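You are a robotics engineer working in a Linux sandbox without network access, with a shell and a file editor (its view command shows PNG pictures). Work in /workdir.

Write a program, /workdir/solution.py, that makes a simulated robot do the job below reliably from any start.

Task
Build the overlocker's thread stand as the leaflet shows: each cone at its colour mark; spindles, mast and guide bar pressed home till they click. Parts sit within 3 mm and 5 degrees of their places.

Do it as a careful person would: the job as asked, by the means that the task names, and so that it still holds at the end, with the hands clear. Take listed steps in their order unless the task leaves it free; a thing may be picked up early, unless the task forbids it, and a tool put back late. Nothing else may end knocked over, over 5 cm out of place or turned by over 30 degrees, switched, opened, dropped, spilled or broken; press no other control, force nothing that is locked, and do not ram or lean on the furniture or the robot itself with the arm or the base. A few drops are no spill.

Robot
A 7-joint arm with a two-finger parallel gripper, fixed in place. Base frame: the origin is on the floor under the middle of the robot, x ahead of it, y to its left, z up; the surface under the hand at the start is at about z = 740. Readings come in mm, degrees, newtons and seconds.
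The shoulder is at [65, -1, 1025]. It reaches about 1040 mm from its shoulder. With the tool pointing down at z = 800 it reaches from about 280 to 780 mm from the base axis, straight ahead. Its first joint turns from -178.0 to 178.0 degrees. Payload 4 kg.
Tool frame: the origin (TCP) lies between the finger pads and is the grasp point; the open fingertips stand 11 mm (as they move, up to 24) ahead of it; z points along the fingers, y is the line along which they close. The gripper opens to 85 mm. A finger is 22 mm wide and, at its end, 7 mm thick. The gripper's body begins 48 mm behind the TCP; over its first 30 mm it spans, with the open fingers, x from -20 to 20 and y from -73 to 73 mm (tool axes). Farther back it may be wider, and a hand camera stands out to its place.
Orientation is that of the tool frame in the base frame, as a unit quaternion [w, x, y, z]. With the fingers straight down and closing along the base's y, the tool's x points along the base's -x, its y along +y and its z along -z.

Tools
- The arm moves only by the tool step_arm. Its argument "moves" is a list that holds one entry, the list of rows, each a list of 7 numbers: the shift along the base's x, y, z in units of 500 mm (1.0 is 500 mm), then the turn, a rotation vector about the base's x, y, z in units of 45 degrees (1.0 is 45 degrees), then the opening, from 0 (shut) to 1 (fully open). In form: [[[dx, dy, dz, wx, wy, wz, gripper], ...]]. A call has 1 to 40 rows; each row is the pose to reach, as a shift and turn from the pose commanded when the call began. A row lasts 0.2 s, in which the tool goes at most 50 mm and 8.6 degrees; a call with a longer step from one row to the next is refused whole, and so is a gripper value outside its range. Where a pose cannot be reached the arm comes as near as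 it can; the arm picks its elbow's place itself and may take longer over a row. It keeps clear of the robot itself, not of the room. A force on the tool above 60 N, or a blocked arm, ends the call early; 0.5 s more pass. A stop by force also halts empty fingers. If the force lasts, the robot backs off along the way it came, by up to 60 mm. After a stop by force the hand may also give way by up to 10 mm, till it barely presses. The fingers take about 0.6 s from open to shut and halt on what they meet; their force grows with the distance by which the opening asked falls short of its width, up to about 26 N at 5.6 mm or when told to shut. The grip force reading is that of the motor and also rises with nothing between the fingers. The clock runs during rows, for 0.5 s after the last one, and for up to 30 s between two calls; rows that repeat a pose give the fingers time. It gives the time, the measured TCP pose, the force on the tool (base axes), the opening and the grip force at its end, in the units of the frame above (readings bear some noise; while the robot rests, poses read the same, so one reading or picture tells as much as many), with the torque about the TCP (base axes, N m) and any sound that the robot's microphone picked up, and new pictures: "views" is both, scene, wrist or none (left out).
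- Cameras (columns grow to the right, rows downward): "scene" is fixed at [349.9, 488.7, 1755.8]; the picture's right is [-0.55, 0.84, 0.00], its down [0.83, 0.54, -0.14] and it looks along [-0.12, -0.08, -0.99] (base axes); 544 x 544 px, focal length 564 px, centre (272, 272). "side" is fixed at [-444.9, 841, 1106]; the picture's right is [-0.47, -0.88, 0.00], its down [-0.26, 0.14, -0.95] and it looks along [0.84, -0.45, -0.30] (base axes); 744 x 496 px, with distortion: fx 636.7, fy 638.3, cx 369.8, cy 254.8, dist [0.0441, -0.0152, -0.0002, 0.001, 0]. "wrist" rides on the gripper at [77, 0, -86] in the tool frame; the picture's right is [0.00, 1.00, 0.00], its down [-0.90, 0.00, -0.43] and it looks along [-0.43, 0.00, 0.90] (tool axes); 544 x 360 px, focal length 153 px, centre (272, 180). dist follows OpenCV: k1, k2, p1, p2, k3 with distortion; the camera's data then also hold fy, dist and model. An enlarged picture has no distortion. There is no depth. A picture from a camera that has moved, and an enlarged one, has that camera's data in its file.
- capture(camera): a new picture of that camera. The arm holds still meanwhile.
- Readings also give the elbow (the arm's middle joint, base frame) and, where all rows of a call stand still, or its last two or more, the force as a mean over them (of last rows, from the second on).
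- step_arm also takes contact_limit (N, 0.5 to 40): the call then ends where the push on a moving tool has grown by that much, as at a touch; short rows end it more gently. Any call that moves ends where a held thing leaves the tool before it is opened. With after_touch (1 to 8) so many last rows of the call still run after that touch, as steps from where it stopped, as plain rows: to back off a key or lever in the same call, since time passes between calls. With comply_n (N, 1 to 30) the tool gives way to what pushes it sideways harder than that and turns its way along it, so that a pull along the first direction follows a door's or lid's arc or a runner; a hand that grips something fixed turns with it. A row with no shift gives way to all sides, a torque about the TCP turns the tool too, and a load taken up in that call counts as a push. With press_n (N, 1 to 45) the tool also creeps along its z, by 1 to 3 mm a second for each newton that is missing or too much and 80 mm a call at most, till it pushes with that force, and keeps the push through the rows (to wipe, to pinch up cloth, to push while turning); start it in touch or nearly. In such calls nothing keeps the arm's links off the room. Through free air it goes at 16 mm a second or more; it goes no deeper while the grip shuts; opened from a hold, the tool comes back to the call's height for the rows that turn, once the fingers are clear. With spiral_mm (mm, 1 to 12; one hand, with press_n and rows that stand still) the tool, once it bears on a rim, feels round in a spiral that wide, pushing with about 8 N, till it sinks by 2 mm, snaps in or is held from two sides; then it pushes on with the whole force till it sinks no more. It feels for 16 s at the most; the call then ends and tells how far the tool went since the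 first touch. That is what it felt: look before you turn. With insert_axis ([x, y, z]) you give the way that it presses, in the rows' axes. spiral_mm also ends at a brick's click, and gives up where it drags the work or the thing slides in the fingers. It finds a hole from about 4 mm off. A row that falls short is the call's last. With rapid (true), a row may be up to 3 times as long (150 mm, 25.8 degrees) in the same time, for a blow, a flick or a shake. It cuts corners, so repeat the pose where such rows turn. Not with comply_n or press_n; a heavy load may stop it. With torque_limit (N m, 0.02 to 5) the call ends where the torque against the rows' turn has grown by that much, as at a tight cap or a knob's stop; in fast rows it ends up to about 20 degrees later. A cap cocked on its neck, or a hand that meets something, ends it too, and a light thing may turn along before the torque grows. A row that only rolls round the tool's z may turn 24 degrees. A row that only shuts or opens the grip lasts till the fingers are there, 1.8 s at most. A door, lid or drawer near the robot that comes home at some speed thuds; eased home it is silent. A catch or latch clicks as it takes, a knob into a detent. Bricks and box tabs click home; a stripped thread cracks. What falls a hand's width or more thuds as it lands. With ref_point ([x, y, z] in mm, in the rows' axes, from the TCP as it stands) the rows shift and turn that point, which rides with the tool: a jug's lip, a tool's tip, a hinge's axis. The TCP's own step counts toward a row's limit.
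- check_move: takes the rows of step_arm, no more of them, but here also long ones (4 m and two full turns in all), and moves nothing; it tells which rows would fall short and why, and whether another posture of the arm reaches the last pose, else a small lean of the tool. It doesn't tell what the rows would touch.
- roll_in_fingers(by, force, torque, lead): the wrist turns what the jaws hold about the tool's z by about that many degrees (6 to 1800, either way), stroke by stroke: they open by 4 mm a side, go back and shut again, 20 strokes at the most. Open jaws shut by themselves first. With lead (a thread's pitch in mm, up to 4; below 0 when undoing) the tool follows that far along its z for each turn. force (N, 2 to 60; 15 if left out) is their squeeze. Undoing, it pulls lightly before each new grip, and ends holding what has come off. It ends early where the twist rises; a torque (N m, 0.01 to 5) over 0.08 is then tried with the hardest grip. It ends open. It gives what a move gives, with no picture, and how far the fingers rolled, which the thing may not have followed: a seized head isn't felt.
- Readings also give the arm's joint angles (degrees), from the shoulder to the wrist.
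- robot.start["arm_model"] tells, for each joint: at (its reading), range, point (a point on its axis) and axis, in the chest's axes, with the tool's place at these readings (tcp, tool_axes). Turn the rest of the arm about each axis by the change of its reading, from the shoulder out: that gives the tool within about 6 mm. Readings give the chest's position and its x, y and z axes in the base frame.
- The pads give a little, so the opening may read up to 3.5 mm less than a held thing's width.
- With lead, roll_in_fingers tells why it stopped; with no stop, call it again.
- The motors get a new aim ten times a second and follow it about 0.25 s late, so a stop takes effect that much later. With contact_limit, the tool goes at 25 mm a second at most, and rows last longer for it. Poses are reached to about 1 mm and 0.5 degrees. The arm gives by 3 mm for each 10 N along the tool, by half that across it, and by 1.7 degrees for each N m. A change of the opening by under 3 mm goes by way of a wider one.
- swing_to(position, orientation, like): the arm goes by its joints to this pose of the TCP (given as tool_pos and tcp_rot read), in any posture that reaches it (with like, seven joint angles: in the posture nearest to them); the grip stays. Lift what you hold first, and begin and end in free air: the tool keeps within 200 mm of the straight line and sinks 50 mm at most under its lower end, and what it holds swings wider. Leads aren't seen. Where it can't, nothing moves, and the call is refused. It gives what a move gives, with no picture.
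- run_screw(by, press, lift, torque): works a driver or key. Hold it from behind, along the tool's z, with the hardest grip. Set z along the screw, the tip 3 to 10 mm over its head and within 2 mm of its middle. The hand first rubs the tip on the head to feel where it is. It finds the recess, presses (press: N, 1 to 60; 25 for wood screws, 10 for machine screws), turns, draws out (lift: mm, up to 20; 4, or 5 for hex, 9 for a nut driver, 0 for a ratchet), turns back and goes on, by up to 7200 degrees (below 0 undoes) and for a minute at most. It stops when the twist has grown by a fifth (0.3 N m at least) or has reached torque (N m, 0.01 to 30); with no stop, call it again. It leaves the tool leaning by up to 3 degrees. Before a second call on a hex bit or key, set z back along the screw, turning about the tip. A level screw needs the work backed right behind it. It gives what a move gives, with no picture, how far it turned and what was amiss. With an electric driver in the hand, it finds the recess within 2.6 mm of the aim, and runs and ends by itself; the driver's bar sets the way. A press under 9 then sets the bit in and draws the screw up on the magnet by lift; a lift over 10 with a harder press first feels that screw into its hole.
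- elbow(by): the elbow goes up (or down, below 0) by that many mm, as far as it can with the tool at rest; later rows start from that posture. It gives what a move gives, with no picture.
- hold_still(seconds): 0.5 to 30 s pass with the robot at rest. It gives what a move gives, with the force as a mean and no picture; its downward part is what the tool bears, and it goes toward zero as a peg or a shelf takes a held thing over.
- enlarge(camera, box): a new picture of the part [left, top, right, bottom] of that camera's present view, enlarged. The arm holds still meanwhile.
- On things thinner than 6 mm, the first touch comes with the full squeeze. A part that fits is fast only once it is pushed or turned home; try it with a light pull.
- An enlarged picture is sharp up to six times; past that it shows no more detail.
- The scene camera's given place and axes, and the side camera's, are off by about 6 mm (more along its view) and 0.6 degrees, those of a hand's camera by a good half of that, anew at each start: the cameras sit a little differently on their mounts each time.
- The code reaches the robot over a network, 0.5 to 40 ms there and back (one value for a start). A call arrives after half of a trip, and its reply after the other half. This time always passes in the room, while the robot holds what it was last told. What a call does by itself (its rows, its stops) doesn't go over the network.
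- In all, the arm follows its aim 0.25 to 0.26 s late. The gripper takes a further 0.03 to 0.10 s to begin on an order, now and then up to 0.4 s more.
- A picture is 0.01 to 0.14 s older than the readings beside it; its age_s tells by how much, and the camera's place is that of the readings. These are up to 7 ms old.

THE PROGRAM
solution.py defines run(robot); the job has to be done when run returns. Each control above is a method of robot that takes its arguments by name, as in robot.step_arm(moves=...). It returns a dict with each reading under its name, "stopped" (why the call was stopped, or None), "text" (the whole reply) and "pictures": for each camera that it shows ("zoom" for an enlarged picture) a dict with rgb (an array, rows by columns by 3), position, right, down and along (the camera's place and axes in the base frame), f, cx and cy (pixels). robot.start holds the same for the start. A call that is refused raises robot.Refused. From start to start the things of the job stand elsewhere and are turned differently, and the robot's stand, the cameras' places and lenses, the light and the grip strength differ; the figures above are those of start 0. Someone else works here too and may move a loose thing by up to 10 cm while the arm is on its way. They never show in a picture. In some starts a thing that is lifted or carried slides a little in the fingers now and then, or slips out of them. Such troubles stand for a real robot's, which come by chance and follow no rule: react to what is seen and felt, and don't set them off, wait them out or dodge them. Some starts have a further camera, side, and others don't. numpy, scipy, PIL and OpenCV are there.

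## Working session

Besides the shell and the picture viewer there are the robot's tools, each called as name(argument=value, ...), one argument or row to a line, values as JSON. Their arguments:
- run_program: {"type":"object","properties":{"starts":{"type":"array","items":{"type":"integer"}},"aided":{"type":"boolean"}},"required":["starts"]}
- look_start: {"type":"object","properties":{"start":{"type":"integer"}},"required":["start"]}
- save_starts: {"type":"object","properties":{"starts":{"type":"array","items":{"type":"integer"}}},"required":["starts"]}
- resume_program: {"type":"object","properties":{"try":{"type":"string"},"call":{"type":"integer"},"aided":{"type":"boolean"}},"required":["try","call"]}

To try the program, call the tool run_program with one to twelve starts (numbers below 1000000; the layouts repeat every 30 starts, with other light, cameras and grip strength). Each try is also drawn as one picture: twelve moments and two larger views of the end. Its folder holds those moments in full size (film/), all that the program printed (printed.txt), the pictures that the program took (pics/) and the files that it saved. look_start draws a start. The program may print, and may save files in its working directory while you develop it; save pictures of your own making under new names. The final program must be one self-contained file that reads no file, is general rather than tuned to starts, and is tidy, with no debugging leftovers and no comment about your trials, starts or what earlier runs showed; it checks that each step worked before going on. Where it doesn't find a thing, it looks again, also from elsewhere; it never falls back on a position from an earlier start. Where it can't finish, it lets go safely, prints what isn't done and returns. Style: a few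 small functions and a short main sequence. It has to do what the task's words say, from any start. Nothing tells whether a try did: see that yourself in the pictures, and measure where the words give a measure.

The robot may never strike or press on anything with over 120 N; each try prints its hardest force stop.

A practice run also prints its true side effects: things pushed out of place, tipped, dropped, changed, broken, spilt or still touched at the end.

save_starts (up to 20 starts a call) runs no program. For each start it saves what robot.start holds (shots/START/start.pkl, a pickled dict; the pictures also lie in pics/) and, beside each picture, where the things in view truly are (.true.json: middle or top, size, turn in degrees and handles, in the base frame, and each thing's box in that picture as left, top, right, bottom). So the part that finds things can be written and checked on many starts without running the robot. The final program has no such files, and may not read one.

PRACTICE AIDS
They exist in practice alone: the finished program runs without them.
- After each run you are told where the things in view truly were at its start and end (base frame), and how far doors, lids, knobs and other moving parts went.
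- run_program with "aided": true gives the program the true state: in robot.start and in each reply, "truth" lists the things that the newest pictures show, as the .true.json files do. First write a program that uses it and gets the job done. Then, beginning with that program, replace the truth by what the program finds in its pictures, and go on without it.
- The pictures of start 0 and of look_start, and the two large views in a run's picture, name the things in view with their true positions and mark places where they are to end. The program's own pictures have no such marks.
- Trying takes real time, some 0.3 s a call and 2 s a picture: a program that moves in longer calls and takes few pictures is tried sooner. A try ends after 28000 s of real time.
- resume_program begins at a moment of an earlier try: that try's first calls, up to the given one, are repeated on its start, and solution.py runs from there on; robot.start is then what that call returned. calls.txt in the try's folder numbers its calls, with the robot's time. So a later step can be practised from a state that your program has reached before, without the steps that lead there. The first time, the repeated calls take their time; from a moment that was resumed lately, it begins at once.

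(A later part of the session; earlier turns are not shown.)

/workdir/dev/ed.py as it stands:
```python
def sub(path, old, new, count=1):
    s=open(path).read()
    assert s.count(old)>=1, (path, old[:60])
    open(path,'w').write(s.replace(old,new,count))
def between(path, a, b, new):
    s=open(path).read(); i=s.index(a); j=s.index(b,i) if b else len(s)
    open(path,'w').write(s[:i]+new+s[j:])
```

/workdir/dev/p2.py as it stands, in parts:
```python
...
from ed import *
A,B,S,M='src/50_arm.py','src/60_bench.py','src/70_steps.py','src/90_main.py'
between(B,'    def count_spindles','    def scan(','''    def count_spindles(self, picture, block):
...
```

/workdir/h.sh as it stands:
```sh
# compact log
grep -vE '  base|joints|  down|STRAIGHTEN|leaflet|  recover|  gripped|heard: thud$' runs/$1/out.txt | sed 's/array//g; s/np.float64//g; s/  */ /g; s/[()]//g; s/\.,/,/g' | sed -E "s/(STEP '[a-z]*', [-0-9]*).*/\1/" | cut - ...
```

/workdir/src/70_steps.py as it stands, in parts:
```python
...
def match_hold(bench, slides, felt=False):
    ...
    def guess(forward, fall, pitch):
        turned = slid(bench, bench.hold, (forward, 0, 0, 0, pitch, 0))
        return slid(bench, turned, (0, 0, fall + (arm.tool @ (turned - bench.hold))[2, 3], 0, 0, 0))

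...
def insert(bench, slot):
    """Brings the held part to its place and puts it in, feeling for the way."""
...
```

run_program(
  starts=[65,66,70],
  aided=true,
)

```text
start 65: the program ran to its end; ended at 325 s after 194 calls; force stops 0; side effects: none; picture: runs/048_start65/film.png
truly, at the start (base frame, mm): thread stand base middle [340.0, 473.0, 752.0], turned -44.0 degrees; felt pad middle [162.0, 502.0, 744.0], turned 72.0 degrees; cone adapter middle [77.0, 546.0, 757.0], turned -43.0 degrees; yellow thread cone middle [476.0, 224.0, 794.0], turned 31.0 degrees; felt pad middle [32.0, 477.0, 744.0], turned 163.0 degrees; cone adapter middle [370.0, 320.0, 757.0], turned -36.0 degrees; red thread cone middle [45.0, 617.0, 794.0], turned 161.0 degrees; felt pad middle [-47.0, 541.0, 744.0], turned 23.0 degrees; cone adapter middle [593.0, 357.0, 757.0], turned -176.0 degrees; black thread cone middle [176.0, 626.0, 794.0], turned 131.0 degrees; felt pad middle [199.0, 736.0, 744.0], turned -136.0 degrees; cone adapter middle [370.0, 90.0, 757.0], turned -174.0 degrees; white thread cone middle [502.0, 321.0, 794.0], turned -106.0 degrees; spindle middle [344.0, 187.0, 781.0], turned 135.0 degrees; spindle middle [378.0, 221.0, 781.0], turned 135.0 degrees; spindle middle [378.0, 153.0, 781.0], turned 135.0 degrees
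truly, at the end (base frame, mm): thread stand base middle [340.0, 473.0, 752.0], turned -44.0 degrees; felt pad middle [162.0, 502.0, 744.0], turned 72.0 degrees; cone adapter middle [77.0, 546.0, 757.0], turned -43.0 degrees; yellow thread cone middle [476.0, 224.0, 794.0], turned 31.0 degrees; felt pad middle [32.0, 477.0, 744.0], turned 163.0 degrees; cone adapter middle [370.0, 320.0, 757.0], turned -36.0 degrees; red thread cone middle [45.0, 617.0, 794.0], turned 161.0 degrees; felt pad middle [-47.0, 541.0, 744.0], turned 23.0 degrees; cone adapter middle [593.0, 357.0, 757.0], turned -176.0 degrees; black thread cone middle [176.0, 626.0, 794.0], turned 131.0 degrees; felt pad middle [199.0, 736.0, 744.0], turned -136.0 degrees; cone adapter middle [370.0, 90.0, 757.0], turned -174.0 degrees; white thread cone middle [502.0, 321.0, 794.0], turned -106.0 degrees; spindle middle [429.0, 387.0, 789.0], turned -152.0 degrees; spindle middle [250.0, 559.0, 789.0], turned 146.0 degrees; spindle middle [376.0, 438.0, 789.0], turned -145.0 degrees

start 66: the program ran to its end; ended at 326 s after 203 calls; force stops 0; side effects: none; picture: runs/048_start66/film.png
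truly, at the start (base frame, mm): thread stand base middle [292.0, 509.0, 752.0], turned -44.0 degrees; felt pad middle [-30.0, 606.0, 744.0], turned -144.0 degrees; cone adapter middle [156.0, 522.0, 757.0], turned 139.0 degrees; yellow thread cone middle [442.0, 273.0, 794.0], turned 133.0 degrees; felt pad middle [22.0, 482.0, 744.0], turned 137.0 degrees; cone adapter middle [284.0, 373.0, 757.0], turned 170.0 degrees; red thread cone middle [23.0, 683.0, 794.0], turned 19.0 degrees; felt pad middle [139.0, 773.0, 744.0], turned -57.0 degrees; cone adapter middle [563.0, 389.0, 757.0], turned 89.0 degrees; black thread cone middle [113.0, 650.0, 794.0], turned 142.0 degrees; felt pad middle [75.0, 574.0, 744.0], turned -115.0 degrees; cone adapter middle [331.0, 108.0, 757.0], turned -22.0 degrees; white thread cone middle [446.0, 370.0, 794.0], turned 133.0 degrees; spindle middle [309.0, 223.0, 781.0], turned 135.0 degrees; spindle middle [343.0, 257.0, 781.0], turned 135.0 degrees; spindle middle [343.0, 189.0, 781.0], turned 135.0 degrees
truly, at the end (base frame, mm): thread stand base middle [292.0, 509.0, 752.0], turned -44.0 degrees; felt pad middle [-30.0, 606.0, 744.0], turned -144.0 degrees; cone adapter middle [156.0, 522.0, 757.0], turned 139.0 degrees; yellow thread cone middle [442.0, 273.0, 794.0], turned 133.0 degrees; felt pad middle [22.0, 482.0, 744.0], turned 137.0 degrees; cone adapter middle [284.0, 373.0, 757.0], turned 170.0 degrees; red thread cone middle [23.0, 683.0, 794.0], turned 19.0 degrees; felt pad middle [139.0, 773.0, 744.0], turned -57.0 degrees; cone adapter middle [563.0, 389.0, 757.0], turned 89.0 degrees; black thread cone middle [113.0, 650.0, 794.0], turned 142.0 degrees; felt pad middle [75.0, 574.0, 744.0], turned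 -115.0 degrees; cone adapter middle [331.0, 108.0, 757.0], turned -22.0 degrees; white thread cone middle [446.0, 370.0, 794.0], turned 133.0 degrees; spindle middle [328.0, 474.0, 789.0], turned -162.0 degrees; spindle middle [203.0, 595.0, 789.0], turned 153.0 degrees; spindle middle [381.0, 422.0, 789.0], turned 147.0 degrees

start 70: the program ran to its end; ended at 260 s after 158 calls; force stops 0; side effects: none; picture: runs/048_start70/film.png
truly, at the start (base frame, mm): thread stand base middle [430.0, 575.0, 752.0], turned -47.0 degrees; felt pad middle [78.0, 655.0, 744.0], turned -53.0 degrees; cone adapter middle [230.0, 634.0, 757.0], turned -87.0 degrees; yellow thread cone middle [628.0, 356.0, 794.0], turned -114.0 degrees; felt pad middle [165.0, 577.0, 744.0], turned -36.0 degrees; cone adapter middle [372.0, 503.0, 757.0], turned 144.0 degrees; red thread cone middle [193.0, 790.0, 794.0], turned 134.0 degrees; felt pad middle [135.0, 735.0, 744.0], turned 106.0 degrees; cone adapter middle [508.0, 374.0, 757.0], turned -120.0 degrees; black thread cone middle [270.0, 741.0, 794.0], turned -140.0 degrees; felt pad middle [272.0, 859.0, 744.0], turned 114.0 degrees; cone adapter middle [299.0, 588.0, 757.0], turned 31.0 degrees; white thread cone middle [592.0, 442.0, 794.0], turned 138.0 degrees; spindle middle [450.0, 293.0, 781.0], turned 135.0 degrees; spindle middle [484.0, 327.0, 781.0], turned 135.0 degrees; spindle middle [484.0, 260.0, 781.0], turned 135.0 degrees
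truly, at the end (base frame, mm): thread stand base middle [430.0, 575.0, 752.0], turned -47.0 degrees; felt pad middle [78.0, 655.0, 744.0], turned -53.0 degrees; cone adapter middle [230.0, 634.0, 757.0], turned -87.0 degrees; yellow thread cone middle [628.0, 356.0, 794.0], turned -114.0 degrees; felt pad middle [165.0, 577.0, 744.0], turned -36.0 degrees; cone adapter middle [372.0, 503.0, 757.0], turned 144.0 degrees; red thread cone middle [193.0, 790.0, 794.0], turned 134.0 degrees; felt pad middle [135.0, 735.0, 744.0], turned 106.0 degrees; cone adapter middle [508.0, 374.0, 757.0], turned -120.0 degrees; black thread cone middle [270.0, 741.0, 794.0], turned -140.0 degrees; felt pad middle [272.0, 859.0, 744.0], turned 114.0 degrees; cone adapter middle [299.0, 588.0, 757.0], turned 31.0 degrees; white thread cone middle [592.0, 442.0, 794.0], turned 138.0 degrees; spindle middle [450.0, 293.0, 781.0], turned 135.0 degrees; spindle middle [345.0, 665.0, 789.0], turned 155.0 degrees; spindle middle [484.0, 260.0, 781.0], turned 135.0 degrees
```

```bash
cd /workdir && for s in 65 66 70; do echo == $s; grep -vE '  base|leaflet|  aim|  pick|snap' runs/048_start$s/out.txt | sed 's/array//g; s/np.float64//g; s/  */ /g; s/[()]//g; s/\.,/,/g' | sed -E "s/(STEP '[a-z]*', [-0-9]*).*/\1/" | grep -v gripped | cut -c1-170; done
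```

```text
== 65
[9|3] STRAIGHTEN [1.7, 44.7, -55.1, 101.3, 20.0, 40.0, 52.8]
[25|10] STRAIGHTEN [45.1, -6.1, 31.3, 124.1, -6.2, 48.5, 34.7]
[29|11] BASE [339.52 471.76 739.99]
[29|11] STEP 'spindle', -124
[44|14] LIE 5, 0, 10, 0, -4, 0
[46|14] joints [82.9, 37.3, 18.1, 92.0, -7.9, 39.4, -17.9] turn 0
[48|15] STOPPED stopped in row 34: the force on the tool changed by as much as was asked; the commanded pose now lies on the row's line, [82.2, 40.7, 16.8, 94.4, -8.6, 33
[48|15] FELT -9.8 [ 0.9 -0.2 1.3] True
[50|16] hold [ -4.46 0.58 -10.8 ] [-0.17 4. -0.03] 0.58 0.83 9.4 SLID
[56|17] STOPPED stopped in row 8: the force on the tool changed by as much as was asked; the commanded pose now lies on the row's line, [82.5, 44.7, 15.3, 84.8, -9.4, 42.
[56|17] down [-124.25 -0.47 21.07] [ 0.8 -0.8 0.1]
[61|17] press 5 [-124.43 -0.05 16.28] [ 1.3 -1.5 0.6]
[62|17] STOPPED stopped in row 5: the force on the tool changed by as much as was asked; the commanded pose now lies on the row's line, [82.3, 45.5, 15.0, 85.1, -9.5, 41.
[62|17] down [-124. 0.23 12.28] [ 0.8 -1.6 -1. ]
[65|17] STEP 'spindle', -50
[82|20] joints [78.9, 40.0, 15.4, 86.8, -9.3, 44.9, -15.6] turn 0
[83|21] hold [-0.14 0.12 -0. ] [0.31 0.27 0.05] 0.93 0.93 10.1 
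[89|22] STOPPED stopped in row 15: the force on the tool changed by as much as was asked; the commanded pose now lies on the row's line, [75.6, 42.4, 15.0, 91.9, -10.8, 3
[89|22] down [-50.24 -0.34 11.98] [-0.3 -0.8 -2.5]
[92|22] STEP 'spindle', 50
[109|25] joints [58.9, 33.1, 11.8, 101.8, -10.7, 31.2, 5.2] turn 0
[110|26] hold [-1.45 0.35 -1.18] [-0.11 0.06 -0.03] 0.9 0.9 9.6 
[116|27] STOPPED stopped in row 13: the force on the tool changed by as much as was asked; the commanded pose now lies on the row's line, [62.9, 37.8, 11.3, 102.7, -11.1,
[116|27] down [50.33 -0.43 13.87] [-1. 1.1 1.1]
[118|27] press 2 [50.19 -0.28 12.77] [-0.8 -1.2 4. ]
[121|27] STEP 'spindle', 124
[138|30] joints [52.9, 33.0, 2.9, 101.6, -0.5, 30.4, -4.3] turn 0
[140|31] STOPPED stopped in row 26: the force on the tool changed by as much as was asked; the commanded pose now lies on the row's line, [52.7, 36.0, 2.7, 103.3, -0.5, 2
[140|31] FELT -0.5 [ 0.1 -0.2 0.9] True
[142|32] hold [-0.9 0.68 -0.42] [-0.05 0.24 -0.03] 0.73 0.95 10.0 
[148|33] STOPPED stopped in row 13: the force on the tool changed by as much as was asked; the commanded pose now lies on the row's line, [46.2, 37.3, 0.3, 103.6, -0.9, 2
[148|33] down [124.5 -0.36 12.97] [1.6 1.2 0.5]
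[149|33] press 1 [124.43 -0.27 12.67] [-0.2 -1.1 3.7]
[152|33] STEP 'mast', 0
[167|36] LIE -2, 0, -15, 0, -7, 0
[169|36] joints [60.9, 31.0, -21.0, 142.8, 141.6, 66.4, -165.4] turn 0
[172|38] STOPPED stopped in row 19: the force on the tool changed by as much as was asked; the commanded pose now lies on the row's line, [55.2, 38.0, -29.0, 143.2, 141.9
[172|38] FELT 9.3 [-0.5 0.5 0.7] True
[175|40] hold [-12.49 0.89 6.8 ] [-0.08 8.95 -0.08] 0.19 0.53 14.0 SLID
[181|41] STOPPED stopped in row 15: the force on the tool changed by as much as was asked; the commanded pose now lies on the row's line, [44.4, 33.5, -38.0, 134.9, 133.9
[181|41] down [-0.83 -2.61 12.48] [-5.3 -1.3 0.6]
[184|41] STRAIGHTEN [39.0, 12.7, -38.8, 125.9, 110.7, 32.8, -124.8]
[187|41] view ok 45, 40, 50, 35 0 [66.5, -8.1, -16.3, 129.7, 42.7, 32.3, -69.8]
[188|41] view ok 45, 40, 50, 35 40 [126.3, -44.6, 72.3, 130.3, 32.0, 28.3, 17.2]
[188|41] STRAIGHTEN [126.3, -44.6, 72.3, 130.3, 32.0, 28.3, 17.2]
[191|41] view ok 45, 40, 50, 35 -40 [94.2, 27.0, -16.9, 94.7, 51.3, 80.5, -124.1]
[192|41] view ok 30, 25 0 [61.3, -3.0, -12.6, 113.2, 19.1, 44.9, -40.0]
[193|41] view ok 30, 25 40 [50.8, 1.6, 17.0, 108.9, -28.9, 53.6, 64.9]
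[194|41] view ok 30, 25 -40 [90.4, 20.1, -2.2, 85.7, 31.7, 75.2, -96.4]
[194|41] The thread stand is built.
== 66
[25|11] BASE [291.05 508.79 739.66]
[25|11] STEP 'spindle', -124
[38|14] LIE 5, 0, 10, 0, -4, 0
[40|14] joints [86.6, 39.7, 14.9, 86.9, -3.8, 42.3, -28.3] turn 0
[42|15] STOPPED stopped in row 33: the force on the tool changed by as much as was asked; the commanded pose now lies on the row's line, [86.1, 42.8, 14.2, 89.1, -4.2, 36
[42|15] FELT -9.5 [-0.3 -0.5 0. ] True
[44|16] hold [ -3.87 -1.14 -10.26] [-0.43 3.98 -0.1 ] 0.59 0.88 10.0 SLID
[50|17] STOPPED stopped in row 14: the force on the tool changed by as much as was asked; the commanded pose now lies on the row's line, [85.9, 47.7, 12.2, 79.7, -5.3, 44
[50|17] down [-124.28 0.2 12.15] [-0.9 3.8 -1.4]
[53|17] STEP 'spindle', -50
[70|20] joints [85.8, 42.6, 17.4, 82.1, -9.7, 47.8, -22.1] turn 0
[71|21] hold [ 0.24 -1.31 0.73] [-0.37 0.42 -0.07] 0.92 0.92 9.9 
[77|22] STOPPED stopped in row 9: the force on the tool changed by as much as was asked; the commanded pose now lies on the row's line, [81.0, 43.4, 15.1, 87.7, -10.5, 41
[77|22] down [-50.43 -0.04 20.33] [ 0. -0.1 0.2]
[81|22] press 4 [-50.23 -0.26 15.53] [ 0.1 -0.1 0.7]
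[82|22] STOPPED stopped in row 6: the force on the tool changed by as much as was asked; the commanded pose now lies on the row's line, [81.1, 44.1, 15.0, 88.2, -10.5, 40
[82|22] down [-49.92 -0.19 11.43] [-0.6 -0.5 -1.9]
[85|22] STEP 'spindle', 50
[102|25] joints [59.0, 33.1, 0.2, 101.0, 7.3, 31.5, -19.4] turn 0
[103|26] hold [-0.04 -0.21 -0.03] [-0.1 0.07 -0.03] 0.87 0.87 10.0 
[109|27] STOPPED stopped in row 14: the force on the tool changed by as much as was asked; the commanded pose now lies on the row's line, [65.2, 38.2, 3.0, 101.4, 6.5, 26
[109|27] down [50. -0.16 12.22] [ 1.3 0.5 -1.4]
[112|27] STEP 'spindle', 124
[129|30] joints [58.1, 37.9, 1.2, 89.4, 0.5, 48.0, -12.4] turn 0
[130|31] hold [-0.27 -0.49 -0.01] [0.13 0.3 0.01] 0.81 0.81 9.7 
[136|32] STOPPED stopped in row 13: the force on the tool changed by as much as was asked; the commanded pose now lies on the row's line, [54.2, 41.1, 1.8, 92.9, -0.7, 41
[136|32] down [124.81 0.12 12.19] [ 1.8 0.9 -1.7]
[139|32] STEP 'mast', 0
[154|35] LIE -2, 0, -15, 0, -7, 0
[156|35] joints [58.6, 37.9, -41.9, 136.5, 126.0, 77.2, -153.6] turn 0
[159|37] STOPPED stopped in row 19: the force on the tool changed by as much as was asked; the commanded pose now lies on the row's line, [60.0, 42.4, -40.5, 137.2, 128.3
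[159|37] FELT 8.7 [ 0. -0.2 -1.2] True
[162|39] hold [-11.14 -0.47 8.68] [0.03 8.64 0.03] 0.13 0.52 14.1 SLID
[168|40] STOPPED stopped in row 5: the force on the tool changed by as much as was asked; the commanded pose now lies on the row's line, [52.0, 35.5, -44.1, 130.4, 121.3,
[168|40] down [-0.07 1.01 25.63] [ 0.5 -0.3 0.3]
[173|40] press 4 [-0.64 0.95 26.39] [-0.1 0.3 -2. ]
[176|40] STOPPED stopped in row 25: the force on the tool changed by as much as was asked; the commanded pose now lies on the row's line, [53.8, 35.0, -45.3, 133.3, 120.0
[176|40] FELT 2.1 [ 1.1 -0.5 0.8] True
[179|42] hold [ 0.15 -0.41 3.15] [-0.04 -2.85 -0.09] 0 0.87 14.1 SLID
[185|43] STOPPED stopped in row 13: the force on the tool changed by as much as was asked; the commanded pose now lies on the row's line, [54.0, 39.8, -43.6, 133.0, 125.7
[185|43] down [-0.32 -0.26 12.69] [-0.6 0.2 0.9]
[187|43] press 2 [-0.96 2.75 11.75] [2.4 5.3 2.3]
[190|43] STRAIGHTEN [45.3, 20.2, -49.9, 125.3, 108.2, 52.9, -129.0]
[193|43] !! step_arm out of reach, approached as far as the arm can: row 13 row 13: the arm would meet the robot's body; short by 4.0 mm and 2.0 degrees
[194|43] TROUBLE 45, 40, 50, 35 0 the arm was stopped on its way [73.3, -6.1, -26.4, 125.4, 49.2, 42.7, -86.3] [ 153.7 376.3 1060.7]
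[194|43] STRAIGHTEN [73.3, -6.1, -26.4, 125.4, 49.2, 42.7, -86.3]
[197|43] view ok 45, 40, 50, 35 40 [114.8, -19.2, 71.7, 135.2, -36.0, 21.4, 76.6]
[197|43] STRAIGHTEN [114.8, -19.2, 71.7, 135.2, -36.0, 21.4, 76.6]
[200|43] view ok 45, 40, 50, 35 -40 [96.6, 34.1, -22.9, 84.5, 53.3, 89.0, -126.8]
[201|43] view ok 30, 25 0 [60.4, 0.9, -25.7, 109.8, 26.3, 48.9, -55.0]
[202|43] view ok 30, 25 40 [46.6, -0.3, 1.2, 111.0, -25.3, 48.1, 52.8]
[203|43] view ok 30, 25 -40 [91.8, 25.7, -9.7, 77.8, 34.6, 81.7, -102.3]
[203|43] The thread stand is built.
== 70
[9|3] STRAIGHTEN [22.9, 49.2, -30.6, 73.9, -0.2, 50.7, 66.8]
[13|4] STRAIGHTEN [89.5, 65.4, 46.9, 40.3, -16.9, 82.6, -85.7]
[29|11] BASE [429.8 575.6 740.34]
[43|13] UNWIND [78.8, 37.1, 6.9, 47.1, 21.8, 112.3, 61.2] [-69, -29, 22, 60, 60, 60, 60]
[44|13] [75.7, 31.7, -3.3, 47.5, 12.4, 93.2, 70.8] [ 240.5 543.9 1140.4] [ 0. -0.6 -0.5]
[45|13] [72.6, 27.1, -13.2, 47.4, 2.4, 74.9, 80.4] [ 154.2 641.1 1223.6] [-0.2 0.1 -1. ]
[46|13] [69.8, 23.1, -23.3, 47.7, -7.1, 56.2, 90.0] [ 60.2 694.6 1354.9] [ 0.8 -0.6 -1.3]
[47|13] [65.8, 20.4, -34.6, 49.0, -17.3, 36.6, 100.1] [ -10.1 700.1 1499.6] [-0.1 1. -0.5]
[48|13] [60.9, 20.4, -49.0, 48.8, -21.9, 18.0, 106.6] [ -32.2 676.8 1627.5] [-0.3 0.5 -1.2]
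[49|13] [57.8, 21.6, -58.9, 49.5, -24.7, -1.2, 109.2] [ 3.3 654.1 1710.9] [-0.1 0. -0.7]
[50|13] [55.4, 23.6, -64.8, 49.8, -40.7, -18.6, 121.5] [ 91.2 649.6 1732.9] [ 1.1 -0.5 -1.9]
[51|13] [50.8, 28.9, -76.8, 50.5, -52.5, -37.3, 133.4] [ 204.8 664. 1678.9] [ 0.4 -0.1 -0.8]
[52|13] [46.3, 36.2, -88.8, 51.2, -62.4, -55.8, 143.3] [ 308.2 678.7 1555.4] [ 0. -0.1 -0.7]
[53|13] [41.5, 40.6, -89.8, 51.5, -82.3, -68.8, 152.4] [ 368.7 669.2 1390.6] [ 0.8 -0.6 -1.1]
[54|13] [39.3, 54.8, -111.4, 50.8, -81.1, -94.1, 163.8] [ 379.7 621.1 1231. ] [-0.9 0.2 -1. ]
[55|13] [35.2, 65.2, -122.6, 51.7, -90.2, -112.7, 173.0] [ 359.6 534.8 1117.8] [ 0.1 -0.5 -0.9]
[55|13] recover 13.9 [-18.59 -79.03 377.46] None
[56|13] STRAIGHTEN [35.2, 65.2, -122.5, 51.8, -90.2, -112.7, 172.9]
[57|13] REFUSED [44.7, 56.0, -92.9, 52.9, -114.3, -107.8, 148.0]
[58|13] !! elbow out of reach, approached as far as the arm can: row 1
[59|13] REFUSED [46.7, 22.0, -35.7, 80.6, -161.1, -57.0, 165.9]
[60|13] !! elbow out of reach, approached as far as the arm can: row 1
[61|13] REFUSED [39.9, 11.2, -36.3, 101.8, -160.4, -25.0, 163.2]
[62|13] !! elbow out of reach, approached as far as the arm can: row 1
[62|13] UNWIND [39.9, 11.3, -36.2, 101.8, -160.4, -24.9, 163.2] [60, 60, 60, 60, 60, 60, 60]
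[63|13] [42.8, 10.2, -32.9, 101.0, -146.3, -17.8, 148.8] [ 274.8 568.3 1158.5] [ 0.6 -0.4 -0.9]
[64|13] [47.0, 9.0, -27.5, 100.1, -137.8, -9.8, 139.7] [ 277.4 592.8 1209.1] [ 0.5 -1.2 -1.1]
[65|13] [49.8, 8.3, -24.7, 98.8, -124.4, -3.8, 126.2] [ 262.3 613.4 1255.5] [ 0.7 0. -1.8]
[66|13] [48.3, 7.8, -26.4, 97.8, -110.4, 2.9, 112.5] [ 233.2 626.8 1289.8] [ 0. 0.7 -1.3]
[67|13] [51.2, 6.7, -23.0, 96.9, -94.1, 10.1, 95.8] [ 196.7 632. 1309.5] [ 1.1 -0.6 -1.7]
[68|13] [51.3, 5.9, -22.5, 95.8, -78.9, 16.9, 80.8] [ 160.9 627.9 1312.2] [ 0.2 0.6 -1. ]
[69|13] [52.3, 5.0, -21.2, 94.9, -66.1, 23.9, 67.9] [ 130.7 615.6 1299.2] [-0.1 -0.4 -0.5]
[70|13] [53.9, 4.1, -19.3, 93.6, -51.5, 31.2, 52.6] [ 113.9 595.6 1274. ] [ 0.7 0.8 -1.3]
[71|13] [54.6, 3.1, -17.9, 92.9, -39.2, 38.2, 40.3] [ 113.8 567.8 1242.8] [-0.2 0.3 -0.6]
[72|13] [55.2, 2.2, -16.6, 91.8, -26.1, 45.7, 27.0] [ 132.4 531.6 1212.4] [-0.5 -0.7 -1.7]
[73|13] [55.4, 1.3, -15.7, 90.7, -13.3, 52.8, 13.6] [ 167.4 490.8 1188.7] [ 0.2 -0.3 -1. ]
[74|13] [55.1, 0.4, -15.2, 89.6, -0.2, 60.0, 0.3] [ 215.2 442.3 1176.9] [ 0.2 -0.2 0. ]
[77|15] hold [-0.86 1.58 0.71] [-0.05 -0.62 0.04] 0.86 0.86 13.9 
[81|15] STOPPED stopped in row 14: the force on the tool changed by as much as was asked; the commanded pose now lies on the row's line, [70.4, 56.5, -10.4, 79.8, 33.7, 6
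[81|15] set down mast -0.8209390766809292
[86|15] truth after mast []
[86|15] STEP 'mast', 0
[101|18] LIE 3, 0, -31, 0, 3, 0
[103|18] joints [75.5, 39.5, 10.5, 117.2, -30.6, -33.5, 7.5] turn 0
[106|20] STOPPED stopped in row 4: the force on the tool changed by as much as was asked; the commanded pose now lies on the row's line, [75.5, 39.5, 10.5, 117.3, -30.6, 
[106|20] FELT 33.0 [ 1. -0.1 0.3] True
[109|22] hold [-28.75 -0.02 13.49] [ 0. -3.74 -0.01] 0.39 0.88 14.2 SLID
[114|23] STOPPED stopped in row 10: the force on the tool changed by as much as was asked; the commanded pose now lies on the row's line, [73.0, 42.9, 8.8, 115.6, -27.0, 
[114|23] down [-0.87 1.47 20.03] [ 0.6 -0.2 0.4]
[118|23] press 4 [ 0.08 0.43 15.33] [-0.5 -0.2 -1.4]
[119|23] STOPPED stopped in row 6: the force on the tool changed by as much as was asked; the commanded pose now lies on the row's line, [72.8, 43.9, 8.4, 116.0, -26.5, -
[119|23] down [-0.46 0.27 12.67] [ 0.3 -0.7 0.4]
[122|23] press 3 [-0.54 2.45 11.62] [0.6 0.4 5.1]
[125|23] STEP 'spindle', -124
[125|23] STRAIGHTEN [86.2, 25.0, 26.5, 109.5, -45.0, -14.3, 25.5]
[140|26] LIE -3, 0, -14, 0, 6, 0
[142|26] joints [76.9, 56.8, 25.4, 57.0, -18.7, 56.7, -12.5] turn 0
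[144|27] STOPPED stopped in row 16: the force on the tool changed by as much as was asked; the commanded pose now lies on the row's line, [76.8, 57.8, 24.9, 58.0, -18.8, 
[144|27] FELT 14.6 [-0.1 0.1 1. ] True
[146|28] hold [-2.08 0.25 14.46] [-0.04 -5.75 -0.01] 0.37 0.81 10.1 SLID
[152|29] STOPPED stopped in row 14: the force on the tool changed by as much as was asked; the commanded pose now lies on the row's line, [82.2, 57.5, 25.8, 63.4, -17.6, 
[152|29] down [-124.44 -0.24 11.74] [-1. 0. -1.7]
[155|29] The thread stand is built.
```

```bash
cd /workdir && python3 - <<'E'
import sys; sys.path.insert(0,'dev')
from ed import *
sub('src/70_steps.py',"fall + (arm.tool @ (turned - bench.hold))[2, 3]","fall + felt * (arm.tool @ (turned - bench.hold))[2, 3]")
E
sh final.sh; cp -r src dev/src_049
```

```text
1832 solution.py
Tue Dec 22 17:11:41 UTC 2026
```

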